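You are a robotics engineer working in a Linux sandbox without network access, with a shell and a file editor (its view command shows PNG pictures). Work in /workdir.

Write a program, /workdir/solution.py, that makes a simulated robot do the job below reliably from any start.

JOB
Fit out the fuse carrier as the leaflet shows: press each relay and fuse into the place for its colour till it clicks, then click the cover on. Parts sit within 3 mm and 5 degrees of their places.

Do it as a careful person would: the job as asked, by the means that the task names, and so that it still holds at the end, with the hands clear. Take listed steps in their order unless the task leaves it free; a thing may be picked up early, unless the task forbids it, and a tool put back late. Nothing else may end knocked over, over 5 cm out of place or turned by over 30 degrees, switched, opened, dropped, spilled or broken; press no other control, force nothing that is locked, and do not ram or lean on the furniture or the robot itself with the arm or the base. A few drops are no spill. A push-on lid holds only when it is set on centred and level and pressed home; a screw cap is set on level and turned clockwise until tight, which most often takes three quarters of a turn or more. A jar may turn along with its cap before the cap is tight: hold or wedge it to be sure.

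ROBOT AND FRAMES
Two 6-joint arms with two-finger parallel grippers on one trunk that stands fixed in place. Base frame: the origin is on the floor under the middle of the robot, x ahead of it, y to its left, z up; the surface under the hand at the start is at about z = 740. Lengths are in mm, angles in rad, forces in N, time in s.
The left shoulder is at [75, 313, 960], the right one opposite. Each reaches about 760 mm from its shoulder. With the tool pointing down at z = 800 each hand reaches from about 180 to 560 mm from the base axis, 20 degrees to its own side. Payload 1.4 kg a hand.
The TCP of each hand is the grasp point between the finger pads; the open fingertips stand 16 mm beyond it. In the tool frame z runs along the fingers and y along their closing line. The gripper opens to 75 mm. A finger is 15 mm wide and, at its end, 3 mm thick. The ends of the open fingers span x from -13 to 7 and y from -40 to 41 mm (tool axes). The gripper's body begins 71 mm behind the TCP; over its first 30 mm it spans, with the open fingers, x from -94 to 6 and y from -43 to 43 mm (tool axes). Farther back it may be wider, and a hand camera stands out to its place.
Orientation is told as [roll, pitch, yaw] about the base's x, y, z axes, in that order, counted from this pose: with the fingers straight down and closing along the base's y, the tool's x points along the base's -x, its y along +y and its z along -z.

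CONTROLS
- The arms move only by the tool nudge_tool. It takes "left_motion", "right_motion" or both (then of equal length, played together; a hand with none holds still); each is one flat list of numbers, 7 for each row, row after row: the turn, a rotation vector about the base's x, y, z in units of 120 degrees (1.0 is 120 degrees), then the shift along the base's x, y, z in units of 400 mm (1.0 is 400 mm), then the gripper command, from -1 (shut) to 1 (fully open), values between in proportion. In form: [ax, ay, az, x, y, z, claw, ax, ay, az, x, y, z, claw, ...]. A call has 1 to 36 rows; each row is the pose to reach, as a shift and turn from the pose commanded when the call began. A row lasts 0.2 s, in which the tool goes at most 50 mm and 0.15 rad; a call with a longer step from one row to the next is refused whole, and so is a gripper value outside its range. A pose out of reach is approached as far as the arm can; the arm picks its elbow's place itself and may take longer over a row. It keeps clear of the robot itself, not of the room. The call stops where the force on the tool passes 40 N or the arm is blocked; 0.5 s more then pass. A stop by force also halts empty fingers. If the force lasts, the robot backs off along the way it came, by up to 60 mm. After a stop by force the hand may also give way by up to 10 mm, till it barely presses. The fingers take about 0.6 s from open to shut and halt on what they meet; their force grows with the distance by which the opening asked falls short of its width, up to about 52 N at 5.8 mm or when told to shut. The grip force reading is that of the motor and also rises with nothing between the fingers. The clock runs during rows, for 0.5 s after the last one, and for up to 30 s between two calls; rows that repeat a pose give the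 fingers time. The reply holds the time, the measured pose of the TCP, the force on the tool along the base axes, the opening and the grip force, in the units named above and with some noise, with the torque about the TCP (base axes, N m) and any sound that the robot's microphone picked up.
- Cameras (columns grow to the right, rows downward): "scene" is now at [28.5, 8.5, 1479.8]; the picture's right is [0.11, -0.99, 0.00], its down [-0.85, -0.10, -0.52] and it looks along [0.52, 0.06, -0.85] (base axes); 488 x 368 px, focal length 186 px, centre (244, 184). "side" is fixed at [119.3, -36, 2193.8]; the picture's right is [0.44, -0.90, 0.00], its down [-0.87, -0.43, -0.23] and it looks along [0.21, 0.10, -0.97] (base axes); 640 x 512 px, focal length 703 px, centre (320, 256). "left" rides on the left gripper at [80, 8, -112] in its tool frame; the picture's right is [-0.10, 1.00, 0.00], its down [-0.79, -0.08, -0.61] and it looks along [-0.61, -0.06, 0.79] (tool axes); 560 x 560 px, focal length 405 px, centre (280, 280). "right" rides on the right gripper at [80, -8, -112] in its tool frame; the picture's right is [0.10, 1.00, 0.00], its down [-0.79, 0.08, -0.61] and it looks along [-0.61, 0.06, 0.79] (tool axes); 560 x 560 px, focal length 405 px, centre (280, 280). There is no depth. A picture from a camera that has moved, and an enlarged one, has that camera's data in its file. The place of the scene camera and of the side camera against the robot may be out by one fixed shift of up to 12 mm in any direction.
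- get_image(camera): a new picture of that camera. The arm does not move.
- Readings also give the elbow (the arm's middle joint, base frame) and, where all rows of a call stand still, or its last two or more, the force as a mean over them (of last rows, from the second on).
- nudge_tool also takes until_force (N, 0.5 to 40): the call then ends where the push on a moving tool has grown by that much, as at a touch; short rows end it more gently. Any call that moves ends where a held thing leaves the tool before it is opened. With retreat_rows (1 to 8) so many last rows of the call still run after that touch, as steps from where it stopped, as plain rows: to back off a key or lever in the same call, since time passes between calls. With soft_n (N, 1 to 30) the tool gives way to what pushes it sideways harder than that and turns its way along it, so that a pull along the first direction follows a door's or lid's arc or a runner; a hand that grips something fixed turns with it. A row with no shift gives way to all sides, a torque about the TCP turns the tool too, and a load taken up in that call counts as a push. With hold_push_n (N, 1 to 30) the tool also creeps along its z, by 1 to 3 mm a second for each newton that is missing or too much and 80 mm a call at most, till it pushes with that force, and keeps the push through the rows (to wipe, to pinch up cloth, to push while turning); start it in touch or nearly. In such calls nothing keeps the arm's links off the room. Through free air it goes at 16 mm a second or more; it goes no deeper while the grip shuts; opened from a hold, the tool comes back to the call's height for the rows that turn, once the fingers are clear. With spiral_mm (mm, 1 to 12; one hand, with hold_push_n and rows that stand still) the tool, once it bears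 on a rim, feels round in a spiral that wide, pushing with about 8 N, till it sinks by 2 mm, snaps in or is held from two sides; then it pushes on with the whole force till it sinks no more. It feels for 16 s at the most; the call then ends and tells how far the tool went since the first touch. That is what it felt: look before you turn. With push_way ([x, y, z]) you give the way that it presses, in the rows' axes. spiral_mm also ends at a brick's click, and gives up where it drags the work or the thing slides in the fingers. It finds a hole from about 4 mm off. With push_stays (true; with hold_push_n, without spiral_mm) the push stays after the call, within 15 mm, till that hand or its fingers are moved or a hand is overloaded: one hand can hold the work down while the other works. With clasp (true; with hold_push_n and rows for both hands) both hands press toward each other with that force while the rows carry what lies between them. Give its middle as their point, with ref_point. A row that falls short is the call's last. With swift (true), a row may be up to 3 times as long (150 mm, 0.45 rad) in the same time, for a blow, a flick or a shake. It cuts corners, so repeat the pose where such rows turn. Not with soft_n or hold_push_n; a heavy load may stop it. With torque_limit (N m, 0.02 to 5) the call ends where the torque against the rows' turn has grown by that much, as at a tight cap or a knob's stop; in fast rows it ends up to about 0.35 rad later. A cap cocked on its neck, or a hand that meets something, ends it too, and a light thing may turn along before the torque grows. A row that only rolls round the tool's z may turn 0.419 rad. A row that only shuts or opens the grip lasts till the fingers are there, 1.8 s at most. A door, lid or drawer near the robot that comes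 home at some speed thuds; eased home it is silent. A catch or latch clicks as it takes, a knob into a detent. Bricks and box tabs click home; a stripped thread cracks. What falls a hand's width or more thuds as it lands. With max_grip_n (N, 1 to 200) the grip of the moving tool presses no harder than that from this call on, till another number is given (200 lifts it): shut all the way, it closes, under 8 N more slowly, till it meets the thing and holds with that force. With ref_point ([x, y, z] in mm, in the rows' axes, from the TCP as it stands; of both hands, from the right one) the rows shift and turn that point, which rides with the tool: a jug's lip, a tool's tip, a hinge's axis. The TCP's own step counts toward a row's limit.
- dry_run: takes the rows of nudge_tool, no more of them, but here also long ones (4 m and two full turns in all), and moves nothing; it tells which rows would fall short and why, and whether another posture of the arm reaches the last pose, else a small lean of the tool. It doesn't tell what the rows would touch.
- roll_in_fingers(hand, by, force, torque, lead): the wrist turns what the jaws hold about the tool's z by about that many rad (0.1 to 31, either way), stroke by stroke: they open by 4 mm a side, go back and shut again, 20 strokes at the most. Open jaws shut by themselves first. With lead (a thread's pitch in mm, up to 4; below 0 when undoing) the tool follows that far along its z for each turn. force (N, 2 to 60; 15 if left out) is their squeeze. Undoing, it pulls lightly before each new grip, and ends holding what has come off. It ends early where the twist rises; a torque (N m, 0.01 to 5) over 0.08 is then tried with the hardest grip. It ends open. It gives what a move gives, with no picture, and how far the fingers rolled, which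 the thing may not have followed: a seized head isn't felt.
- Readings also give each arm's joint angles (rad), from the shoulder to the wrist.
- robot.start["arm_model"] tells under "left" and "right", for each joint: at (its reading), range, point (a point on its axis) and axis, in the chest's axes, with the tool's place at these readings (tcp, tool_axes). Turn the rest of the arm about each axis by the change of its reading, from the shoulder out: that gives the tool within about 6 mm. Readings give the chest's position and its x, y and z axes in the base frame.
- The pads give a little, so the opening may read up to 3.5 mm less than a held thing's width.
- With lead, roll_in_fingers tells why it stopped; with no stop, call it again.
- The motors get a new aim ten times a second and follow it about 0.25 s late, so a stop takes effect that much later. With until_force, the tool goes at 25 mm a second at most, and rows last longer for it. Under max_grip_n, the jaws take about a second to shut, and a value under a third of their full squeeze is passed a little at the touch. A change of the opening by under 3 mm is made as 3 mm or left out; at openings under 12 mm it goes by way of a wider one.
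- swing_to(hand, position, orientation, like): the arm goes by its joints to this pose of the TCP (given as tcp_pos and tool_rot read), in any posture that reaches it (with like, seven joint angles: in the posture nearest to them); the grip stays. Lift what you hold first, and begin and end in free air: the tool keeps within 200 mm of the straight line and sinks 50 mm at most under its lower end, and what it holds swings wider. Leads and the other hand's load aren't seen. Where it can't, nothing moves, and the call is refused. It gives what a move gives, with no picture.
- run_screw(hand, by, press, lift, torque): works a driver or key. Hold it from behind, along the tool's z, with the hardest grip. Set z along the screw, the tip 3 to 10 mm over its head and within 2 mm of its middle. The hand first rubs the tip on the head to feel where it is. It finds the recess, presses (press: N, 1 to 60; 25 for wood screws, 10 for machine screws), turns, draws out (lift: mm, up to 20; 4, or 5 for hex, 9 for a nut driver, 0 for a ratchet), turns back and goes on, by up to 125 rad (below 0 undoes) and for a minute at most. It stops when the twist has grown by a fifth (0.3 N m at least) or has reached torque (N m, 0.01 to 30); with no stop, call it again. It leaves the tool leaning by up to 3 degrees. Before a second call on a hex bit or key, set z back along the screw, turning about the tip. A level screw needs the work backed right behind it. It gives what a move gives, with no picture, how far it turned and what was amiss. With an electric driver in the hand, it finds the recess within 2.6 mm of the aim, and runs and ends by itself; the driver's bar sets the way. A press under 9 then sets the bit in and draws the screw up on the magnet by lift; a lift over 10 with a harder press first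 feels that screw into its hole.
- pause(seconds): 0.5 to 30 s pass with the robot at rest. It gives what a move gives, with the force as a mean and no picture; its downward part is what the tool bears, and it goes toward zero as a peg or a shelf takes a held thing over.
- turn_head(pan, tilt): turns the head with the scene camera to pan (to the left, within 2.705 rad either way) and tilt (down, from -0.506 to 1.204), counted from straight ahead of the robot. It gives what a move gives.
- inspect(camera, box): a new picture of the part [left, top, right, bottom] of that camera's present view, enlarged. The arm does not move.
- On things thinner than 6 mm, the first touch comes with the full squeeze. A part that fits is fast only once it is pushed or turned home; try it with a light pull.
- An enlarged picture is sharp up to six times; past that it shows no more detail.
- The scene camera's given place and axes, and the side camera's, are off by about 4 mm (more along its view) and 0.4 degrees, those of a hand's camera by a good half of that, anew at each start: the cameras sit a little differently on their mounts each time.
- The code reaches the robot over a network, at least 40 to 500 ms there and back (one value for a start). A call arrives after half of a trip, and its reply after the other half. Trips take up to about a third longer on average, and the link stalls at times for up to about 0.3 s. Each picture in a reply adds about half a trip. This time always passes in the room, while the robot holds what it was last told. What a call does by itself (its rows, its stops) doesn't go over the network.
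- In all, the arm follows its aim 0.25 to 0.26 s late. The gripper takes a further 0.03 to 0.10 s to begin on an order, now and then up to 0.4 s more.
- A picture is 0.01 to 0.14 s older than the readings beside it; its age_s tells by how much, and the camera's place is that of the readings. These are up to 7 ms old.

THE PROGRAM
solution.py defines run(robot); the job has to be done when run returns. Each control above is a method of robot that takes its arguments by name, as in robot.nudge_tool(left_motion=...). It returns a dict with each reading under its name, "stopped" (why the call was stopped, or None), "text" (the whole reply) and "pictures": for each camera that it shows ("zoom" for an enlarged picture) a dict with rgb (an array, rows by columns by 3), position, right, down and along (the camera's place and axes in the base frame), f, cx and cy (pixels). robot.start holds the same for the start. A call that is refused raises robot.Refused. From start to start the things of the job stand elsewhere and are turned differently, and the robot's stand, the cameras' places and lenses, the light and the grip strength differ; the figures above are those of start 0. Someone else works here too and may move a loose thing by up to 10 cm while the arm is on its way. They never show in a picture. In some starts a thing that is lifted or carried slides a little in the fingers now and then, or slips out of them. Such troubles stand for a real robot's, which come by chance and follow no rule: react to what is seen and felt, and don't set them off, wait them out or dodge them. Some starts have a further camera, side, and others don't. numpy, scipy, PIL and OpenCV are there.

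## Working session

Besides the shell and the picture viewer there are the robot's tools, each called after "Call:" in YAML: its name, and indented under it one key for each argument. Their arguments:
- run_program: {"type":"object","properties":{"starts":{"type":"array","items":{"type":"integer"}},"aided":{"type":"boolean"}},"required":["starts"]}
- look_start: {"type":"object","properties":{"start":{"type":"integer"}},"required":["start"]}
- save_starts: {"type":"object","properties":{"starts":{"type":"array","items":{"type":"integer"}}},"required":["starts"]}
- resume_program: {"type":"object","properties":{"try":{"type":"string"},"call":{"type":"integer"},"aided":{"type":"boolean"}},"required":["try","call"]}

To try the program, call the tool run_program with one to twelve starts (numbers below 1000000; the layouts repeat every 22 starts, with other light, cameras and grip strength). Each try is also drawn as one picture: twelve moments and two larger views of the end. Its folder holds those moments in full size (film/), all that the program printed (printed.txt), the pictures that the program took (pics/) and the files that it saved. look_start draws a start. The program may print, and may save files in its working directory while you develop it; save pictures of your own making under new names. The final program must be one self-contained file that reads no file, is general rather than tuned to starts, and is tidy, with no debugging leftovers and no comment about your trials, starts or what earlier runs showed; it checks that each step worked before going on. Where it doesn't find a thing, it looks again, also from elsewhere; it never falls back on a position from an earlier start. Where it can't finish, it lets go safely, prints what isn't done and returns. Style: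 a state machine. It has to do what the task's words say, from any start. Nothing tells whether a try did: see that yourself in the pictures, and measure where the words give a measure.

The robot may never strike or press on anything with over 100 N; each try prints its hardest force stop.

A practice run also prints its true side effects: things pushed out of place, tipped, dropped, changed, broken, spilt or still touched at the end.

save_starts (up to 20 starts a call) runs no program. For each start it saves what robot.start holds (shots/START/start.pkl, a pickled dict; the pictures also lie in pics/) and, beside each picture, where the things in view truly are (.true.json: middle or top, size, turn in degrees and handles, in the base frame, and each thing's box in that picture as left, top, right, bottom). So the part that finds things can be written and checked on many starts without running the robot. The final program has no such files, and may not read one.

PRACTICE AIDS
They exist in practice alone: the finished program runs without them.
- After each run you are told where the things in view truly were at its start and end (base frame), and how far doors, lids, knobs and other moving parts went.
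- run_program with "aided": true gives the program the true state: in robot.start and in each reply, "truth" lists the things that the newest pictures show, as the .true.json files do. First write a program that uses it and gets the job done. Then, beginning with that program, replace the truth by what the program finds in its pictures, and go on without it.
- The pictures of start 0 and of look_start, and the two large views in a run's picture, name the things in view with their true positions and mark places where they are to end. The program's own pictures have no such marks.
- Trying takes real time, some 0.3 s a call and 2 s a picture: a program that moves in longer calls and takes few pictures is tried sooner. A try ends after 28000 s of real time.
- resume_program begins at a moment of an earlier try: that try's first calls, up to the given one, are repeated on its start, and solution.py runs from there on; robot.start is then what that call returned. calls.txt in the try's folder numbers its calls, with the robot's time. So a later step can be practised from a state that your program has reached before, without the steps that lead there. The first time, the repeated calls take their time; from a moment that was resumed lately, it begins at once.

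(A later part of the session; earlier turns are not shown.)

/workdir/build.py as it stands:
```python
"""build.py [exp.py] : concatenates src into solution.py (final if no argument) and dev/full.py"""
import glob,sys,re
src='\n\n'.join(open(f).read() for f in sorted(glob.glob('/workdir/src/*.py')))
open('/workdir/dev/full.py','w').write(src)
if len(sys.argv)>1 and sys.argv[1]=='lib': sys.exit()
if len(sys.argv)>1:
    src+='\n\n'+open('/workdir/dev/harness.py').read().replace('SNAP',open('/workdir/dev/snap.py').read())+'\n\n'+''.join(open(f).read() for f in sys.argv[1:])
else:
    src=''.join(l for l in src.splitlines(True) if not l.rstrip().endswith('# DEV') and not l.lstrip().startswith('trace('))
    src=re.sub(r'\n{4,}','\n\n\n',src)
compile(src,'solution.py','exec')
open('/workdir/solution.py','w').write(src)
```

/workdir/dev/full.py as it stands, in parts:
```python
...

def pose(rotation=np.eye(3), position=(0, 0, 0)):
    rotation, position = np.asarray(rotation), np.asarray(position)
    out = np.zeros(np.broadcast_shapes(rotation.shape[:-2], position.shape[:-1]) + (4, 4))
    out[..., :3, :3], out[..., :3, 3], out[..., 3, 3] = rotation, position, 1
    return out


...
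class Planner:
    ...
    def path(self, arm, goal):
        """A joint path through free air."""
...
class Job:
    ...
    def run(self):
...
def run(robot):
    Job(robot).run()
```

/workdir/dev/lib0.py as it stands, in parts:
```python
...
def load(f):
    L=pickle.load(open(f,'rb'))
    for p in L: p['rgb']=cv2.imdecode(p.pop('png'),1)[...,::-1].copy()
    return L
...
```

```bash
cd /workdir && python build.py && python dev/lint.py; wc -l solution.py; grep -c "trace\|DEV\|truth\|pickle\|open(" solution.py; cp solution.py /tmp/final_047.py; md5sum solution.py; df -h /workdir | tail -1
```

```text
unused: []
attrs never read: set()
2610 lines; [(120, 0), (125, 0), (130, 0), (135, 0), (140, 0)]
[]
2609 solution.py
0
eab6aab07bac14144a81d9ba4bdefa94  solution.py
/dev/vda        252G   16G   66G  19% /
```

Call:
run_program:
  starts: [122,123,124,125,126,127,128,129,130,131,132]

```text
start 122: the program ran to its end; ended at 1840 s after 1049 calls; force stops 0; side effects: none; picture: runs/047_start122/film.png
truly, at the start (base frame, mm): blade fuse middle [345.0, 168.0, 744.0], turned 1.0 degrees; blade fuse middle [327.0, 2.0, 744.0], turned 106.0 degrees; blade fuse middle [344.0, 88.0, 744.0], turned -56.0 degrees; blade fuse middle [389.0, -151.0, 744.0], turned 21.0 degrees; blade fuse middle [483.0, 339.0, 744.0], turned 36.0 degrees; blade fuse middle [582.0, 166.0, 744.0], turned -87.0 degrees; blade fuse middle [682.0, 315.0, 744.0], turned -73.0 degrees; blade fuse middle [396.0, 35.0, 744.0], turned -4.0 degrees; relay middle [549.0, -269.0, 752.0], turned 86.0 degrees; relay middle [441.0, -250.0, 756.0], turned -18.0 degrees; relay middle [607.0, -263.0, 752.0], turned -97.0 degrees; relay middle [507.0, -298.0, 752.0], turned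 113.0 degrees; fuse cover middle [647.0, -456.0, 773.0], turned 16.0 degrees; fuse rack middle [499.0, 181.0, 750.0], turned -95.0 degrees; relay rack middle [413.0, -384.0, 750.0], turned -95.0 degrees; leaflet middle [733.0, 7.0, 873.0], turned -88.0 degrees
truly, at the end (base frame, mm): blade fuse middle [483.0, 10.0, 785.0], turned -95.0 degrees; blade fuse middle [465.0, -185.0, 785.0], turned 85.0 degrees; blade fuse middle [478.0, -46.0, 785.0], turned -95.0 degrees; blade fuse middle [475.0, -74.0, 785.0], turned -95.0 degrees; blade fuse middle [472.0, -102.0, 785.0], turned -95.0 degrees; blade fuse middle [470.0, -130.0, 785.0], turned 85.0 degrees; blade fuse middle [467.0, -158.0, 785.0], turned -95.0 degrees; blade fuse middle [480.0, -18.0, 785.0], turned 85.0 degrees; relay middle [524.0, -121.0, 789.0], turned 84.0 degrees; relay middle [529.0, -65.0, 789.0], turned 85.0 degrees; relay middle [534.0, -9.0, 789.0], turned 85.0 degrees; relay middle [519.0, -176.0, 789.0], turned 85.0 degrees; fuse cover middle [500.0, -90.0, 806.0], turned 85.0 degrees; relay rack middle [413.0, -384.0, 750.0], turned -95.0 degrees
Done: all relays and fuses and the cover are home.

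start 123: the program ran to its end; ended at 1519 s after 964 calls; force stops 0; side effects: none; picture: runs/047_start123/film.png
truly, at the start (base frame, mm): blade fuse middle [224.0, 414.0, 744.0], turned 117.0 degrees; blade fuse middle [588.0, 303.0, 744.0], turned -70.0 degrees; blade fuse middle [581.0, 246.0, 744.0], turned 21.0 degrees; blade fuse middle [291.0, 248.0, 744.0], turned -110.0 degrees; blade fuse middle [377.0, 521.0, 744.0], turned 79.0 degrees; blade fuse middle [505.0, 358.0, 744.0], turned -113.0 degrees; blade fuse middle [244.0, 190.0, 744.0], turned 75.0 degrees; blade fuse middle [328.0, 53.0, 744.0], turned -89.0 degrees; relay middle [563.0, -177.0, 752.0], turned -88.0 degrees; relay middle [595.0, -261.0, 752.0], turned 172.0 degrees; relay middle [379.0, -224.0, 752.0], turned -35.0 degrees; relay middle [589.0, 174.0, 752.0], turned -123.0 degrees; fuse cover middle [708.0, -108.0, 773.0], turned -68.0 degrees; fuse rack middle [390.0, 389.0, 750.0], turned -76.0 degrees; relay rack middle [493.0, -173.0, 750.0], turned -76.0 degrees
truly, at the end (base frame, mm): blade fuse middle [464.0, 86.0, 785.0], turned 104.0 degrees; blade fuse middle [478.0, 31.0, 785.0], turned 104.0 degrees; blade fuse middle [444.0, 167.0, 785.0], turned -76.0 degrees; blade fuse middle [451.0, 140.0, 785.0], turned 104.0 degrees; blade fuse middle [457.0, 113.0, 785.0], turned -76.0 degrees; blade fuse middle [431.0, 221.0, 785.0], turned -76.0 degrees; blade fuse middle [471.0, 58.0, 785.0], turned -76.0 degrees; blade fuse middle [438.0, 194.0, 785.0], turned 104.0 degrees; relay middle [512.0, 112.0, 789.0], turned -76.0 degrees; relay middle [499.0, 166.0, 789.0], turned 104.0 degrees; relay middle [485.0, 221.0, 789.0], turned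 104.0 degrees; relay middle [526.0, 58.0, 789.0], turned 103.0 degrees; fuse cover middle [479.0, 133.0, 806.0], turned -76.0 degrees; fuse rack middle [390.0, 389.0, 750.0], turned -76.0 degrees
Done: all relays and fuses and the cover are home.

start 124: the program ran to its end; ended at 1774 s after 1122 calls; force stops 0; side effects: none; picture: runs/047_start124/film.png
truly, at the start (base frame, mm): blade fuse middle [554.0, 31.0, 744.0], turned -145.0 degrees; blade fuse middle [338.0, 9.0, 744.0], turned -41.0 degrees; blade fuse middle [610.0, -202.0, 744.0], turned 40.0 degrees; blade fuse middle [319.0, -117.0, 744.0], turned -154.0 degrees; blade fuse middle [677.0, 52.0, 744.0], turned -36.0 degrees; blade fuse middle [608.0, -24.0, 748.0], turned -11.0 degrees; blade fuse middle [426.0, 176.0, 744.0], turned 134.0 degrees; blade fuse middle [368.0, 86.0, 744.0], turned -78.0 degrees; relay middle [670.0, -389.0, 752.0], turned 174.0 degrees; relay middle [307.0, -401.0, 752.0], turned -6.0 degrees; relay middle [623.0, -537.0, 752.0], turned 61.0 degrees; relay middle [300.0, -205.0, 752.0], turned -15.0 degrees; fuse cover middle [489.0, -456.0, 773.0], turned -98.0 degrees; relay rack middle [383.0, -420.0, 750.0], turned -101.0 degrees; fuse rack middle [531.0, 136.0, 750.0], turned -101.0 degrees
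truly, at the end (base frame, mm): blade fuse middle [496.0, -37.0, 785.0], turned 79.0 degrees; blade fuse middle [490.0, -64.0, 785.0], turned 79.0 degrees; blade fuse middle [484.0, -92.0, 785.0], turned -101.0 degrees; blade fuse middle [478.0, -119.0, 785.0], turned 79.0 degrees; blade fuse middle [473.0, -147.0, 785.0], turned 79.0 degrees; blade fuse middle [468.0, -174.0, 785.0], turned 79.0 degrees; blade fuse middle [462.0, -202.0, 785.0], turned 79.0 degrees; blade fuse middle [457.0, -229.0, 785.0], turned 79.0 degrees; relay middle [522.0, -171.0, 789.0], turned 78.0 degrees; relay middle [534.0, -116.0, 789.0], turned 79.0 degrees; relay middle [545.0, -61.0, 789.0], turned 79.0 degrees; relay middle [511.0, -226.0, 789.0], turned 79.0 degrees; fuse cover middle [501.0, -138.0, 806.0], turned 79.0 degrees; relay rack middle [383.0, -420.0, 750.0], turned -101.0 degrees
Done: all relays and fuses and the cover are home.

start 125: the program ran to its end; ended at 1717 s after 1184 calls; force stops 0; side effects: none; picture: runs/047_start125/film.png
truly, at the start (base frame, mm): blade fuse middle [299.0, 386.0, 744.0], turned -118.0 degrees; blade fuse middle [484.0, 339.0, 750.0], turned 99.0 degrees; blade fuse middle [309.0, 167.0, 744.0], turned -141.0 degrees; blade fuse middle [551.0, 374.0, 744.0], turned -145.0 degrees; blade fuse middle [332.0, 560.0, 744.0], turned 90.0 degrees; blade fuse middle [393.0, 334.0, 748.0], turned 99.0 degrees; blade fuse middle [545.0, 438.0, 744.0], turned -114.0 degrees; blade fuse middle [565.0, 279.0, 744.0], turned -11.0 degrees; relay middle [611.0, 129.0, 752.0], turned 46.0 degrees; relay middle [309.0, 104.0, 752.0], turned 65.0 degrees; relay middle [302.0, -105.0, 752.0], turned -75.0 degrees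; relay middle [382.0, -17.0, 752.0], turned 36.0 degrees; fuse cover middle [687.0, -144.0, 773.0], turned 54.0 degrees; fuse rack middle [415.0, 440.0, 750.0], turned -81.0 degrees; relay rack middle [472.0, -128.0, 750.0], turned -81.0 degrees
truly, at the end (base frame, mm): blade fuse middle [442.0, 271.0, 785.0], turned 99.0 degrees; blade fuse middle [473.0, 77.0, 785.0], turned -81.0 degrees; blade fuse middle [451.0, 215.0, 785.0], turned -81.0 degrees; blade fuse middle [455.0, 188.0, 785.0], turned -81.0 degrees; blade fuse middle [460.0, 160.0, 785.0], turned 99.0 degrees; blade fuse middle [464.0, 132.0, 785.0], turned -81.0 degrees; blade fuse middle [469.0, 105.0, 785.0], turned -81.0 degrees; blade fuse middle [446.0, 243.0, 785.0], turned -81.0 degrees; relay middle [514.0, 155.0, 789.0], turned 99.0 degrees; relay middle [505.0, 210.0, 789.0], turned 99.0 degrees; relay middle [496.0, 265.0, 789.0], turned 99.0 degrees; relay middle [523.0, 99.0, 789.0], turned 99.0 degrees; fuse cover middle [483.0, 178.0, 806.0], turned 99.0 degrees; fuse rack middle [415.0, 440.0, 750.0], turned -81.0 degrees
Done: all relays and fuses and the cover are home.

start 126: the program ran to its end; ended at 1557 s after 1142 calls; force stops 0; side effects: none; picture: runs/047_start126/film.png
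truly, at the start (base frame, mm): blade fuse middle [666.0, 364.0, 744.0], turned -20.0 degrees; blade fuse middle [367.0, 202.0, 744.0], turned -162.0 degrees; blade fuse middle [453.0, 49.0, 744.0], turned -127.0 degrees; blade fuse middle [384.0, -41.0, 744.0], turned -176.0 degrees; blade fuse middle [633.0, -43.0, 747.0], turned -1.0 degrees; blade fuse middle [334.0, 61.0, 744.0], turned -25.0 degrees; blade fuse middle [522.0, 187.0, 749.0], turned 89.0 degrees; blade fuse middle [674.0, 39.0, 744.0], turned -129.0 degrees; relay middle [579.0, -388.0, 758.0], turned 2.0 degrees; relay middle [406.0, -114.0, 752.0], turned -144.0 degrees; relay middle [403.0, -334.0, 752.0], turned -72.0 degrees; relay middle [425.0, 151.0, 752.0], turned -173.0 degrees; fuse cover middle [760.0, -352.0, 773.0], turned 74.0 degrees; fuse rack middle [525.0, 296.0, 750.0], turned -91.0 degrees; relay rack middle [553.0, -268.0, 750.0], turned -59.0 degrees
truly, at the end (base frame, mm): blade fuse middle [518.0, -16.0, 785.0], turned 89.0 degrees; blade fuse middle [520.0, 96.0, 785.0], turned 89.0 degrees; blade fuse middle [519.0, 68.0, 785.0], turned 89.0 degrees; blade fuse middle [519.0, 40.0, 785.0], turned -91.0 degrees; blade fuse middle [518.0, 12.0, 785.0], turned -91.0 degrees; blade fuse middle [520.0, 124.0, 785.0], turned -91.0 degrees; blade fuse middle [517.0, -44.0, 785.0], turned -91.0 degrees; blade fuse middle [516.0, -72.0, 785.0], turned 89.0 degrees; relay middle [571.0, -3.0, 789.0], turned 89.0 degrees; relay middle [572.0, 53.0, 789.0], turned 89.0 degrees; relay middle [573.0, 109.0, 789.0], turned 89.0 degrees; relay middle [569.0, -59.0, 789.0], turned 89.0 degrees; fuse cover middle [544.0, 26.0, 806.0], turned 89.0 degrees
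Done: all relays and fuses and the cover are home.

start 127: the program ran to its end; ended at 1565 s after 1125 calls; force stops 0; side effects: none; picture: runs/047_start127/film.png
truly, at the start (base frame, mm): blade fuse middle [512.0, 273.0, 744.0], turned 91.0 degrees; blade fuse middle [546.0, 32.0, 750.0], turned -120.0 degrees; blade fuse middle [381.0, -93.0, 744.0], turned 73.0 degrees; blade fuse middle [403.0, 8.0, 744.0], turned -132.0 degrees; blade fuse middle [305.0, 59.0, 744.0], turned 72.0 degrees; blade fuse middle [656.0, 19.0, 744.0], turned 176.0 degrees; blade fuse middle [353.0, 38.0, 744.0], turned 79.0 degrees; blade fuse middle [628.0, -45.0, 744.0], turned -71.0 degrees; relay middle [541.0, -209.0, 755.0], turned 177.0 degrees; relay middle [256.0, -264.0, 752.0], turned -132.0 degrees; relay middle [325.0, -554.0, 752.0], turned 32.0 degrees; relay middle [331.0, -177.0, 752.0], turned -60.0 degrees; fuse cover middle [497.0, -493.0, 773.0], turned 72.0 degrees; relay rack middle [351.0, -388.0, 750.0], turned -102.0 degrees; fuse rack middle [506.0, 161.0, 750.0], turned -102.0 degrees
truly, at the end (base frame, mm): blade fuse middle [469.0, -7.0, 785.0], turned 78.0 degrees; blade fuse middle [462.0, -34.0, 785.0], turned 78.0 degrees; blade fuse middle [457.0, -61.0, 785.0], turned 78.0 degrees; blade fuse middle [433.0, -171.0, 785.0], turned 78.0 degrees; blade fuse middle [445.0, -116.0, 785.0], turned 78.0 degrees; blade fuse middle [439.0, -143.0, 785.0], turned -102.0 degrees; blade fuse middle [451.0, -89.0, 785.0], turned 78.0 degrees; blade fuse middle [428.0, -198.0, 785.0], turned 78.0 degrees; relay middle [517.0, -31.0, 789.0], turned -102.0 degrees; relay middle [506.0, -86.0, 789.0], turned 77.0 degrees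; relay middle [494.0, -141.0, 789.0], turned 77.0 degrees; relay middle [482.0, -196.0, 789.0], turned 77.0 degrees; fuse cover middle [473.0, -108.0, 806.0], turned -102.0 degrees; relay rack middle [351.0, -388.0, 750.0], turned -102.0 degrees
Done: all relays and fuses and the cover are home.

start 128: the program ran to its end; ended at 1516 s after 984 calls; force stops 0; side effects: none; picture: runs/047_start128/film.png
truly, at the start (base frame, mm): blade fuse middle [340.0, 30.0, 744.0], turned -117.0 degrees; blade fuse middle [563.0, 288.0, 744.0], turned 162.0 degrees; blade fuse middle [616.0, 203.0, 744.0], turned -139.0 degrees; blade fuse middle [424.0, 35.0, 748.0], turned -179.0 degrees; blade fuse middle [463.0, 161.0, 744.0], turned 25.0 degrees; blade fuse middle [592.0, 364.0, 744.0], turned -127.0 degrees; blade fuse middle [331.0, 247.0, 744.0], turned -136.0 degrees; blade fuse middle [637.0, 58.0, 744.0], turned -120.0 degrees; relay middle [345.0, -41.0, 752.0], turned 84.0 degrees; relay middle [372.0, -412.0, 752.0], turned -7.0 degrees; relay middle [351.0, -217.0, 752.0], turned 57.0 degrees; relay middle [352.0, 90.0, 752.0], turned 73.0 degrees; fuse cover middle [680.0, -366.0, 773.0], turned 104.0 degrees; fuse rack middle [475.0, 258.0, 750.0], turned -89.0 degrees; relay rack middle [452.0, -313.0, 750.0], turned -89.0 degrees
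truly, at the end (base frame, mm): blade fuse middle [478.0, 86.0, 785.0], turned 91.0 degrees; blade fuse middle [478.0, 58.0, 785.0], turned 91.0 degrees; blade fuse middle [479.0, 30.0, 785.0], turned -89.0 degrees; blade fuse middle [481.0, -82.0, 785.0], turned -89.0 degrees; blade fuse middle [480.0, -26.0, 785.0], turned 91.0 degrees; blade fuse middle [480.0, -54.0, 785.0], turned 91.0 degrees; blade fuse middle [479.0, 2.0, 785.0], turned 91.0 degrees; blade fuse middle [482.0, -110.0, 785.0], turned 91.0 degrees; relay middle [533.0, -39.0, 789.0], turned -89.0 degrees; relay middle [532.0, 17.0, 789.0], turned 91.0 degrees; relay middle [531.0, 73.0, 789.0], turned 92.0 degrees; relay middle [534.0, -95.0, 789.0], turned -89.0 degrees; fuse cover middle [505.0, -12.0, 806.0], turned 91.0 degrees; relay rack middle [452.0, -313.0, 750.0], turned -89.0 degrees
Done: all relays and fuses and the cover are home.

start 129: the program ran to its end; ended at 1716 s after 1010 calls; force stops 0; side effects: none; picture: runs/047_start129/film.png
truly, at the start (base frame, mm): blade fuse middle [256.0, 165.0, 744.0], turned -134.0 degrees; blade fuse middle [252.0, 341.0, 744.0], turned -142.0 degrees; blade fuse middle [616.0, 218.0, 744.0], turned 11.0 degrees; blade fuse middle [529.0, 297.0, 750.0], turned 34.0 degrees; blade fuse middle [593.0, 307.0, 744.0], turned -24.0 degrees; blade fuse middle [587.0, 443.0, 744.0], turned -126.0 degrees; blade fuse middle [321.0, 307.0, 744.0], turned 114.0 degrees; blade fuse middle [474.0, 565.0, 744.0], turned -47.0 degrees; relay middle [322.0, 184.0, 752.0], turned 29.0 degrees; relay middle [344.0, -299.0, 752.0], turned 98.0 degrees; relay middle [248.0, -134.0, 752.0], turned 128.0 degrees; relay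 middle [437.0, -335.0, 752.0], turned 156.0 degrees; fuse cover middle [690.0, -245.0, 773.0], turned -173.0 degrees; fuse rack middle [426.0, 406.0, 750.0], turned -84.0 degrees; relay rack middle [455.0, -165.0, 750.0], turned -84.0 degrees
truly, at the end (base frame, mm): blade fuse middle [460.0, 95.0, 785.0], turned -84.0 degrees; blade fuse middle [466.0, 40.0, 785.0], turned -84.0 degrees; blade fuse middle [451.0, 179.0, 785.0], turned 96.0 degrees; blade fuse middle [463.0, 68.0, 785.0], turned 96.0 degrees; blade fuse middle [457.0, 123.0, 785.0], turned -84.0 degrees; blade fuse middle [444.0, 235.0, 785.0], turned 96.0 degrees; blade fuse middle [454.0, 151.0, 785.0], turned 96.0 degrees; blade fuse middle [447.0, 207.0, 785.0], turned -84.0 degrees; relay middle [511.0, 115.0, 789.0], turned -84.0 degrees; relay middle [505.0, 171.0, 789.0], turned 97.0 degrees; relay middle [498.0, 227.0, 789.0], turned 97.0 degrees; relay middle [517.0, 60.0, 789.0], turned 97.0 degrees; fuse cover middle [481.0, 140.0, 806.0], turned -83.0 degrees; fuse rack middle [426.0, 406.0, 750.0], turned -84.0 degrees
Done: all relays and fuses and the cover are home.

start 130: the program ran to its end; ended at 1597 s after 1102 calls; force stops 1, the hardest at 40 N; side effects: none; picture: runs/047_start130/film.png
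truly, at the start (base frame, mm): blade fuse middle [572.0, 214.0, 750.0], turned 10.0 degrees; blade fuse middle [632.0, 157.0, 744.0], turned -53.0 degrees; blade fuse middle [327.0, 36.0, 744.0], turned -165.0 degrees; blade fuse middle [280.0, 266.0, 744.0], turned 130.0 degrees; blade fuse middle [609.0, 300.0, 744.0], turned 91.0 degrees; blade fuse middle [392.0, -40.0, 744.0], turned 58.0 degrees; blade fuse middle [576.0, 282.0, 744.0], turned 170.0 degrees; blade fuse middle [578.0, 371.0, 744.0], turned 58.0 degrees; relay middle [613.0, -396.0, 752.0], turned 37.0 degrees; relay middle [651.0, 25.0, 752.0], turned -73.0 degrees; relay middle [342.0, -362.0, 752.0], turned 89.0 degrees; relay middle [367.0, -197.0, 752.0], turned -82.0 degrees; fuse cover middle [724.0, -266.0, 773.0], turned 101.0 degrees; fuse rack middle [454.0, 321.0, 750.0], turned -80.0 degrees; relay rack middle [523.0, -246.0, 750.0], turned -80.0 degrees
truly, at the end (base frame, mm): blade fuse middle [510.0, 14.0, 785.0], turned -80.0 degrees; blade fuse middle [520.0, -41.0, 785.0], turned -80.0 degrees; blade fuse middle [494.0, 97.0, 785.0], turned 100.0 degrees; blade fuse middle [500.0, 69.0, 785.0], turned 100.0 degrees; blade fuse middle [505.0, 42.0, 785.0], turned 100.0 degrees; blade fuse middle [484.0, 152.0, 785.0], turned 100.0 degrees; blade fuse middle [515.0, -13.0, 785.0], turned 100.0 degrees; blade fuse middle [489.0, 125.0, 785.0], turned 100.0 degrees; relay middle [559.0, 38.0, 789.0], turned 101.0 degrees; relay middle [549.0, 93.0, 789.0], turned -80.0 degrees; relay middle [539.0, 148.0, 789.0], turned 100.0 degrees; relay middle [569.0, -17.0, 789.0], turned 101.0 degrees; fuse cover middle [527.0, 60.0, 806.0], turned 100.0 degrees; fuse rack middle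 [454.0, 321.0, 750.0], turned -80.0 degrees
Done: all relays and fuses and the cover are home.

start 131: the program ran to its end; ended at 1575 s after 983 calls; force stops 0; side effects: none; picture: runs/047_start131/film.png
truly, at the start (base frame, mm): blade fuse middle [387.0, 204.0, 744.0], turned -6.0 degrees; blade fuse middle [664.0, 344.0, 744.0], turned -29.0 degrees; blade fuse middle [611.0, 364.0, 744.0], turned -81.0 degrees; blade fuse middle [463.0, 140.0, 744.0], turned -64.0 degrees; blade fuse middle [423.0, -10.0, 744.0], turned -145.0 degrees; blade fuse middle [344.0, -10.0, 744.0], turned 161.0 degrees; blade fuse middle [563.0, 131.0, 749.0], turned 82.0 degrees; blade fuse middle [508.0, 156.0, 744.0], turned -109.0 degrees; relay middle [393.0, -201.0, 752.0], turned -158.0 degrees; relay middle [329.0, -91.0, 752.0], turned -155.0 degrees; relay middle [219.0, -287.0, 752.0], turned 134.0 degrees; relay middle [396.0, -91.0, 752.0], turned -47.0 degrees; fuse cover middle [728.0, -408.0, 773.0], turned -79.0 degrees; relay rack middle [433.0, -315.0, 750.0], turned -99.0 degrees; fuse rack middle [553.0, 244.0, 750.0], turned -99.0 degrees
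truly, at the end (base frame, mm): blade fuse middle [505.0, -65.0, 785.0], turned 81.0 degrees; blade fuse middle [497.0, -120.0, 785.0], turned -99.0 degrees; blade fuse middle [518.0, 19.0, 785.0], turned 81.0 degrees; blade fuse middle [501.0, -92.0, 785.0], turned 81.0 degrees; blade fuse middle [509.0, -37.0, 785.0], turned 81.0 degrees; blade fuse middle [526.0, 74.0, 785.0], turned -99.0 degrees; blade fuse middle [514.0, -9.0, 785.0], turned -99.0 degrees; blade fuse middle [522.0, 46.0, 785.0], turned -99.0 degrees; relay middle [560.0, -59.0, 789.0], turned -99.0 degrees; relay middle [568.0, -3.0, 789.0], turned 81.0 degrees; relay middle [576.0, 52.0, 789.0], turned 81.0 degrees; relay middle [551.0, -114.0, 789.0], turned 81.0 degrees; fuse cover middle [537.0, -27.0, 806.0], turned -98.0 degrees
Done: all relays and fuses and the cover are home.

start 132: the program ran to its end; ended at 1754 s after 966 calls; force stops 0; side effects: none; picture: runs/047_start132/film.png
truly, at the start (base frame, mm): blade fuse middle [445.0, 295.0, 751.0], turned 104.0 degrees; blade fuse middle [477.0, 526.0, 744.0], turned 159.0 degrees; blade fuse middle [332.0, 5.0, 744.0], turned 164.0 degrees; blade fuse middle [349.0, 92.0, 744.0], turned -167.0 degrees; blade fuse middle [269.0, 159.0, 744.0], turned -129.0 degrees; blade fuse middle [545.0, 375.0, 744.0], turned -118.0 degrees; blade fuse middle [594.0, 163.0, 744.0], turned 179.0 degrees; blade fuse middle [502.0, 310.0, 750.0], turned 17.0 degrees; relay middle [464.0, -360.0, 752.0], turned 56.0 degrees; relay middle [549.0, -68.0, 752.0], turned 77.0 degrees; relay middle [381.0, -81.0, 752.0], turned -24.0 degrees; relay middle [617.0, 99.0, 752.0], turned 123.0 degrees; fuse cover middle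 [733.0, -187.0, 773.0], turned 15.0 degrees; fuse rack middle [380.0, 396.0, 750.0], turned -76.0 degrees; relay rack middle [487.0, -164.0, 750.0], turned -76.0 degrees
truly, at the end (base frame, mm): blade fuse middle [456.0, 94.0, 785.0], turned 104.0 degrees; blade fuse middle [428.0, 202.0, 785.0], turned -76.0 degrees; blade fuse middle [435.0, 175.0, 785.0], turned -76.0 degrees; blade fuse middle [443.0, 148.0, 785.0], turned -76.0 degrees; blade fuse middle [450.0, 121.0, 785.0], turned 104.0 degrees; blade fuse middle [421.0, 229.0, 785.0], turned -76.0 degrees; blade fuse middle [463.0, 67.0, 785.0], turned -76.0 degrees; blade fuse middle [470.0, 40.0, 785.0], turned -76.0 degrees; relay middle [504.0, 121.0, 789.0], turned -75.0 degrees; relay middle [490.0, 175.0, 789.0], turned -76.0 degrees; relay middle [476.0, 229.0, 789.0], turned 104.0 degrees; relay middle [518.0, 66.0, 789.0], turned 104.0 degrees; fuse cover middle [471.0, 141.0, 806.0], turned 105.0 degrees; fuse rack middle [380.0, 396.0, 750.0], turned -76.0 degrees
Done: all relays and fuses and the cover are home.
```

```bash
cd /workdir && ls runs/047_start122 runs/047_start122/film; ls runs/047_start122/pics | wc -l; ls runs/047_start122/pics | tail -12; awk '{print $4}' runs/047_start122/calls.txt | sort | uniq -c; for s in $(seq 122 132); do awk 'NF>4' runs/047_start$s/calls.txt | head -5; done; cat runs/047_start130/printed.txt
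```

```text
runs/047_start122:
calls.txt
film
film.png
pics
printed.txt
solution.py

runs/047_start122/film:
00_0s.png
01_78s.png
02_131s.png
03_278s.png
04_421s.png
05_695s.png
06_807s.png
07_1047s.png
08_1251s.png
09_1466s.png
10_1633s.png
11_1840s.png
862
985_zoom.json
985_zoom.png
986_zoom.json
986_zoom.png
987_zoom.json
987_zoom.png
988_zoom.json
988_zoom.png
991_zoom.json
991_zoom.png
996_zoom.json
996_zoom.png
     72 get_image
    355 inspect
    490 nudge_tool
      1 pause
    130 swing_to
      1 turn_head
Done: all relays and fuses and the cover are home.
```

```bash
mkdir -p /tmp/chk && cd /tmp/chk && cat > m.py <<'E'
import numpy as np
D={
122:([(483,10,-95),(465,-185,85),(478,-46,-95),(475,-74,-95),(472,-102,-95),(470,-130,85),(467,-158,-95),(480,-18,85)],[(524,-121,84),(529,-65,85),(534,-9,85),(519,-176,85)],(500,-90,85)),
123:([(464,86,104),(478,31,104),(444,167,-76),(451,140,104),(457,113,-76),(431,221,-76),(471,58,-76),(438,194,104)],[(512,112,-76),(499,166,104),(485,221,104),(526,58,103)],(479,133,-76)),
124:([(496,-37,79),(490,-64,79),(484,-92,-101),(478,-119,79),(473,-147,79),(468,-174,79),(462,-202,79),(457,-229,79)],[(522,-171,78),(534,-116,79),(545,-61,79),(511,-226,79)],(501,-138,79)),
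125:([(442,271,99),(473,77,-81),(451,215,-81),(455,188,-81),(460,160,99),(464,132,-81),(469,105,-81),(446,243,-81)],[(514,155,99),(505,210,99),(496,265,99),(523,99,99)],(483,178,99)),
126:([(518,-16,89),(520,96,89),(519,68,89),(519,40,-91),(518,12,-91),(520,124,-91),(517,-44,-91),(516,-72,89)],[(571,-3,89),(572,53,89),(573,109,89),(569,-59,89)],(544,26,89)),
127:([(469,-7,78),(462,-34,78),(457,-61,78),(433,-171,78),(445,-116,78),(439,-143,-102),(451,-89,78),(428,-198,78)],[(517,-31,-102),(506,-86,77),(494,-141,77),(482,-196,77)],(473,-108,-102)),
128:([(478,86,91),(478,58,91),(479,30,-89),(481,-82,-89),(480,-26,91),(480,-54,91),(479,2,91),(482,-110,91)],[(533,-39,-89),(532,17,91),(531,73,92),(534,-95,-89)],(505,-12,91)),
129:([(460,95,-84),(466,40,-84),(451,179,96),(463,68,96),(457,123,-84),(444,235,96),(454,151,96),(447,207,-84)],[(511,115,-84),(505,171,97),(498,227,97),(517,60,97)],(481,140,-83)),
130:([(510,14,-80),(520,-41,-80),(494,97,100),(500,69,100),(505,42,100),(484,152,100),(515,-13,100),(489,125,100)],[(559,38,101),(549,93,-80),(539,148,100),(569,-17,101)],(527,60,100)),
131:([(505,-65,81),(497,-120,-99),(518,19,81),(501,-92,81),(509,-37,81),(526,74,-99),(514,-9,-99),(522,46,-99)],[(560,-59,-99),(568,-3,81),(576,52,81),(551,-114,81)],(537,-27,-98)),
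132:([(456,94,104),(428,202,-76),(435,175,-76),(443,148,-76),(450,121,104),(421,229,-76),(463,67,-76),(470,40,-76)],[(504,121,-75),(490,175,-76),(476,229,104),(518,66,104)],(471,141,105)),
}
import sys; sys.path.insert(0,'/workdir'); import solution as S
P=np.vstack([np.array(S.FUSE_PLACES)[:,:2],np.array(S.RELAY_PLACES)[:,:2],[[0,0]]])
def check(s,f,r,c):
    X=np.array(f+r+[c],float); best=None
    for h in (0,180):
        a=np.radians(c[2]+h); R=np.array([[np.cos(a),-np.sin(a)],[np.sin(a),np.cos(a)]])
        L=(X[:,:2]-c[:2])@R
        idx=[np.linalg.norm(P[:8]-l,axis=1).argmin() for l in L[:8]]+[8+np.linalg.norm(P[8:12]-l,axis=1).argmin() for l in L[8:12]]+[12]
        A=P[idx]-P[idx].mean(0); B=X[:,:2]-X[:,:2].mean(0)
        t=np.arctan2((A[:,0]*B[:,1]-A[:,1]*B[:,0]).sum(),(A*B).sum()); R=np.array([[np.cos(t),-np.sin(t)],[np.sin(t),np.cos(t)]])
        e=np.linalg.norm(A@R.T-B,axis=1).max(); d=np.abs((X[:,2]-np.degrees(t)+90)%180-90).max()
        if best is None or e<best[0]: best=(e,d,len(set(idx)))
    print(s,'worst offset %.1f mm, worst turn %.1f deg, distinct places %d'%best)
if __name__=='__main__':
    for s,v in D.items(): check(s,*v)
E
python m.py; rm -rf /workdir/__pycache__
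```

```text
122 worst offset 0.5 mm, worst turn 0.7 deg, distinct places 13
123 worst offset 0.9 mm, worst turn 0.9 deg, distinct places 13
124 worst offset 0.9 mm, worst turn 0.5 deg, distinct places 13
125 worst offset 0.5 mm, worst turn 0.2 deg, distinct places 13
126 worst offset 0.9 mm, worst turn 0.2 deg, distinct places 13
127 worst offset 0.8 mm, worst turn 0.9 deg, distinct places 13
128 worst offset 1.1 mm, worst turn 0.9 deg, distinct places 13
129 worst offset 0.6 mm, worst turn 0.5 deg, distinct places 13
130 worst offset 1.1 mm, worst turn 0.6 deg, distinct places 13
131 worst offset 0.6 mm, worst turn 0.6 deg, distinct places 13
132 worst offset 0.8 mm, worst turn 0.5 deg, distinct places 13
```

```bash
cd /tmp/chk && cat /workdir/runs/047_start122/pics/996_zoom.json; cat > col.py <<'E'
import sys,glob,json,os,cv2,numpy as np
def sheet(run,c):
    fs=sorted(glob.glob(f'/workdir/runs/{run}/pics/*.json'),key=lambda f:int(os.path.basename(f).split('_')[0]))
    fs=[f for f in fs if 'true' not in f]
    n=[int(os.path.basename(f).split('_')[0]) for f in fs]
    kinds=[os.path.basename(f).split('_')[1][:-5] for f in fs]
    # the survey that follows the review: 12 zooms in a row, then a wide head picture
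    k=[i for i in range(12,len(fs)) if kinds[i]=='scene' and all(x=='zoom' for x in kinds[i-12:i]) and n[i]-n[i-12]==12][-1]
    a=np.radians(c[2]%180); ex=-np.array([np.cos(a),np.sin(a),0]); ey=np.array([ex[1],-ex[0],0])
    u,v=np.meshgrid(np.arange(-135,135,.5),np.arange(-75,65,.5))
    X=np.array([c[0],c[1],800])+u[...,None]*ex+v[...,None]*ey
    out=np.zeros(u.shape+(3,),np.uint8); i=k
    while i<len(fs) and n[i]-n[k]==i-k:
        j=json.load(open(fs[i])); im=cv2.imread(fs[i][:-4]+'png'); d=X-j['position']; z=d@j['along']
        px=(j['cx']-.5+j['f']*(d@j['right'])/z).astype('f4'); py=(j['cy']-.5+j['f']*(d@j['down'])/z).astype('f4')
        ok=(px>0)&(py>0)&(px<im.shape[1]-1)&(py<im.shape[0]-1)
        out[ok]=cv2.remap(im,px,py,cv2.INTER_CUBIC)[ok]; i+=1
    cv2.putText(out,run[-3:],(4,20),0,.7,(255,255,255),2); return out
def montage(items,name):
    ims=[sheet(r,c) for r,c in items]
    while len(ims)%3: ims.append(ims[0]*0)
    cv2.imwrite(name,np.vstack([np.hstack(ims[i:i+3]) for i in range(0,len(ims),3)]))
if __name__=='__main__':
    from m import D
    montage([(f'047_start{s}',v[2]) for s,v in D.items()],'/workdir/v/colours_047.png')
E
python col.py; rm -rf /workdir/__pycache__
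```

```text
{"position": [361.5, -67.6, 905.4], "right": [-0.9059, -0.4233, -0.0134], "down": [-0.3422, 0.7129, 0.6122], "along": [-0.2495, 0.5591, -0.7906], "f": 1704.3, "cx": 227.4, "cy": 463.2, "age_s": 0.022}Traceback (most recent call last):
  File "/tmp/chk/col.py", line 25, in <module>
    montage([(f'047_start{s}',v[2]) for s,v in D.items()],'/workdir/v/colours_047.png')
    ~~~~~~~^^^^^^^^^^^^^^^^^^^^^^^^^^^^^^^^^^^^^^^^^^^^^^^^^^^^^^^^^^^^^^^^^^^^^^^^^^^^
  File "/tmp/chk/col.py", line 20, in montage
    ims=[sheet(r,c) for r,c in items]
         ~~~~~^^^^^
  File "/tmp/chk/col.py", line 8, in sheet
    k=[i for i in range(12,len(fs)) if kinds[i]=='scene' and all(x=='zoom' for x in kinds[i-12:i]) and n[i]-n[i-12]==12][-1]
      ~~~~~~~~~~~~~~~~~~~~~~~~~~~~~~~~~~~~~~~~~~~~~~~~~~~~~~~~~~~~~~~~~~~~~~~~~~~~~~~~~~~~~~~~~~~~~~~~~~~~~~~~~~~~~~~~~~^^^^
IndexError: list index out of range
```

```bash
cd /workdir && ls runs/047_start122/pics | grep png | sort -n | tail -70 | tr '\n' ' '; for f in $(ls runs/047_start122/pics | grep json | sort -n | tail -60); do echo -n "$f $(cut -c14-40 runs/047_start122/pics/$f) | "; done | fold -w 240 | head -20
```

```text
929_zoom.png 930_zoom.png 933_zoom.png 936_zoom.png 943_zoom.png 948_zoom.png 949_zoom.png 951_zoom.png 959_zoom.png 963_zoom.png 964_right.png 972_right.png 973_zoom.png 976_scene.png 977_zoom.png 978_zoom.png 979_zoom.png 980_zoom.png 981_zoom.png 982_zoom.png 983_zoom.png 984_zoom.png 985_zoom.png 986_zoom.png 987_zoom.png 988_zoom.png 991_zoom.png 996_zoom.png 1001_zoom.png 1002_zoom.png 1004_zoom.png 1013_zoom.png 1017_zoom.png 1018_left.png 1025_zoom.png 1026_left.png 1034_zoom.png 1035_left.png 1042_zoom.png 1043_left.png 1052_left.png 1053_zoom.png 1056_zoom.png 1057_zoom.png 1058_zoom.png 1059_zoom.png 1060_zoom.png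 1061_zoom.png 1062_zoom.png 1063_zoom.png 1064_zoom.png 1065_zoom.png 1066_zoom.png 1067_zoom.png 1068_scene.png 1069_zoom.png 1070_zoom.png 1071_zoom.png 1072_zoom.png 1073_zoom.png 1074_zoom.png 1075_zoom.png 1076_zoom.png 1077_zoom.png 1078_zoom.png 1079_zoom.png 1080_zoom.png 1083_zoom.png 1093_zoom.png 1104_zoom.png 964_right.json [338.9, -155.1, 885.6], "ri | 972_right.json [325.6, -154.8, 889.7], "ri | 973_zoom.json [325.5, -154.7, 889.7], "ri | 976_scene.json [30.9, -0.0, 1481.7], "righ | 977_zoom.json [30.9, -0.0, 1481.7], "righ | 978_zoom.json [30
.9, -0.0, 1481.7], "righ | 979_zoom.json [30.9, -0.0, 1481.7], "righ | 980_zoom.json [30.9, -0.0, 1481.7], "righ | 981_zoom.json [30.9, -0.0, 1481.7], "righ | 982_zoom.json [30.9, -0.0, 1481.7], "righ | 983_zoom.json [30.9, -0.0, 1481.7], "
righ | 984_zoom.json [30.9, -0.0, 1481.7], "righ | 985_zoom.json [30.9, -0.0, 1481.7], "righ | 986_zoom.json [30.9, -0.0, 1481.7], "righ | 987_zoom.json [30.9, -0.0, 1481.7], "righ | 988_zoom.json [30.9, -0.0, 1481.7], "righ | 991_zoom.json
 [361.7, -65.3, 902.5], "rig | 996_zoom.json [361.5, -67.6, 905.4], "rig | 1001_zoom.json [292.0, -143.4, 968.3], "ri | 1002_zoom.json [460.0, -29.2, 851.6], "rig | 1004_zoom.json [459.5, -39.2, 849.7], "rig | 1013_zoom.json [457.2, -57.6, 
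849.4], "rig | 1017_zoom.json [323.6, -167.7, 835.1], "ri | 1018_left.json [323.6, -167.7, 835.1], "ri | 1025_zoom.json [323.6, -168.7, 835.8], "ri | 1026_left.json [323.6, -168.7, 835.8], "ri | 1034_zoom.json [322.3, -167.7, 833.4], "ri | 
1035_left.json [322.3, -167.7, 833.4], "ri | 1042_zoom.json [324.3, -169.2, 837.0], "ri | 1043_left.json [324.3, -169.2, 837.0], "ri | 1052_left.json [298.5, -166.8, 826.7], "ri | 1053_zoom.json [298.3, -167.3, 827.6], "ri | 1056_zoom.json 
[30.9, -0.0, 1481.7], "righ | 1057_zoom.json [30.9, -0.0, 1481.7], "righ | 1058_zoom.json [30.9, -0.0, 1481.7], "righ | 1059_zoom.json [30.9, -0.0, 1481.7], "righ | 1060_zoom.json [30.9, -0.0, 1481.7], "righ | 1061_zoom.json [30.9, -0.0, 14
81.7], "righ | 1062_zoom.json [30.9, -0.0, 1481.7], "righ | 1063_zoom.json [30.9, -0.0, 1481.7], "righ | 1064_zoom.json [30.9, -0.0, 1481.7], "righ | 1065_zoom.json [30.9, -0.0, 1481.7], "righ | 1066_zoom.json [30.9, -0.0, 1481.7], "righ | 
1067_zoom.json [30.9, -0.0, 1481.7], "righ | 1068_scene.json [30.9, -0.0, 1481.7], "righ | 1069_zoom.json [30.9, -0.0, 1481.7], "righ | 1070_zoom.json [30.9, -0.0, 1481.7], "righ | 1071_zoom.json [30.9, -0.0, 1481.7], "righ | 1072_zoom.json
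 [30.9, -0.0, 1481.7], "righ | 1073_zoom.json [30.9, -0.0, 1481.7], "righ | 1074_zoom.json [30.9, -0.0, 1481.7], "righ | 1075_zoom.json [30.9, -0.0, 1481.7], "righ | 1076_zoom.json [30.9, -0.0, 1481.7], "righ | 1077_zoom.json [30.9, -0.0, 1
481.7], "righ | 1078_zoom.json [30.9, -0.0, 1481.7], "righ | 1079_zoom.json [30.9, -0.0, 1481.7], "righ | 1080_zoom.json [30.9, -0.0, 1481.7], "righ | 1083_zoom.json [507.3, -508.5, 880.4], "ri | 1093_zoom.json [31.0, -0.1, 1481.7], "righ |
 1104_zoom.json [30.9, -0.0, 1481.7], "righ | 
```

```bash
cd /workdir && for s in $(seq 122 132); do echo -n "$s: "; ls runs/047_start$s/pics | grep png | sort -n | tail -48 | sed 's/_zoom.png//; s/.png//; s/_//' | tr '\n' ' ' | cut -c1-330; echo; done
```

```text
122: 985 986 987 988 991 996 1001 1002 1004 1013 1017 1018left 1025 1026left 1034 1035left 1042 1043left 1052left 1053 1056 1057 1058 1059 1060 1061 1062 1063 1064 1065 1066 1067 1068scene 1069 1070 1071 1072 1073 1074 1075 1076 1077 1078 1079 1080 1083 1093 1104 

123: 914 915 916 917 918 919 920 921 922 925 928 933 938 939 943 951 955 956right 964right 965 968 969 970 971 972 973 974 975 976 977 978 979 980scene 981 982 983 984 985 986 987 988 989 990 991 992 995 1006 1017 

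124: 1068 1069 1070 1071 1072 1073 1074 1075 1076 1079 1084 1089 1090 1094 1103 1107 1108right 1116right 1117 1120 1121 1122 1123 1124 1125 1126 1127 1128 1130 1131 1132 1133scene 1134 1135 1136 1137 1138 1139 1140 1141 1142 1143 1144 1145 1148 1156 1161 1172 

125: 1108 1109 1110 1111 1114 1119 1130 1138 1143 1144 1148 1156 1160 1161left 1168left 1169 1172 1173 1174 1175 1176 1177 1178 1179 1180 1181 1182 1183 1184scene 1185 1186 1187 1188 1189 1190 1191 1192 1193 1194 1195 1196 1197 1198 1199 1202 1222 1230 1241 

126: 1070 1071 1072 1073 1076 1079 1089 1100 1105 1110 1111 1114 1123 1127 1128right 1137right 1138 1141 1142 1143 1144 1145 1146 1147 1148 1149 1150 1151 1152 1153scene 1154 1155 1156 1157 1158 1159 1160 1161 1162 1163 1164 1165 1166 1167 1168 1171 1182 1193 

127: 1051 1052 1055 1060 1065 1066 1068 1085 1091 1096 1097 1101 1110 1114 1115right 1124right 1125 1128 1129 1130 1131 1132 1133 1134 1135 1136 1137 1138 1139 1140scene 1141 1142 1143 1144 1145 1146 1147 1148 1149 1150 1151 1152 1153 1154 1155 1158 1167 1177 

128: 936 937 938 939 940 941 942 943 944 945 948 956 961 962 964 971 975 976right 984right 985 988 989 990 991 992 993 994 995 996 997 998 999 1000scene 1001 1002 1003 1004 1005 1006 1007 1008 1009 1010 1011 1012 1015 1023 1034 

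129: 950 951 952 953 954 957 962 973 980 985 986 989 998 1002 1003left 1012left 1013 1016 1017 1018 1019 1020 1021 1022 1023 1024 1025 1026 1027 1028scene 1029 1030 1031 1032 1033 1034 1035 1036 1037 1038 1039 1040 1041 1042 1043 1046 1055 1065 

130: 1054 1055 1056 1057 1058 1059 1060 1061 1062 1063 1066 1071 1076 1077 1079 1088 1092 1093right 1102right 1103 1107 1108 1109 1110 1111 1112 1113 1114 1115 1116 1117 1118 1119scene 1120 1121 1122 1123 1124 1125 1126 1127 1128 1129 1130 1131 1134 1144 1155 

131: 914 917 918 919 920 921 922 923 924 925 926 927 928 929scene 930 931 932 933 934 935 936 937 938 939 940 941 942 943 944 947left 952right 955right 960left 965right 971left 976right 979right 982right 987left 990left 995right 998right 1003left 1007left 1012right 1015 1026 1037 

132: 880 881 882 883 886 893 902 907 918 927 932 933 937 946 950 951left 958left 959 962 963 964 966 967 968 969 970 971 972 973 974 975scene 976 977 978 979 980 981 982 983 984 985 986 987 990 998 1003 1010 1022 
```

```bash
cd /tmp/chk && sed -i "s/^    k=\[i for i in range(12.*/    k=[i for i in range(len(fs)) if kinds[i]=='scene'][-1]/" col.py && python col.py; rm -rf /workdir/__pycache__
```

```text
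(no output)
```

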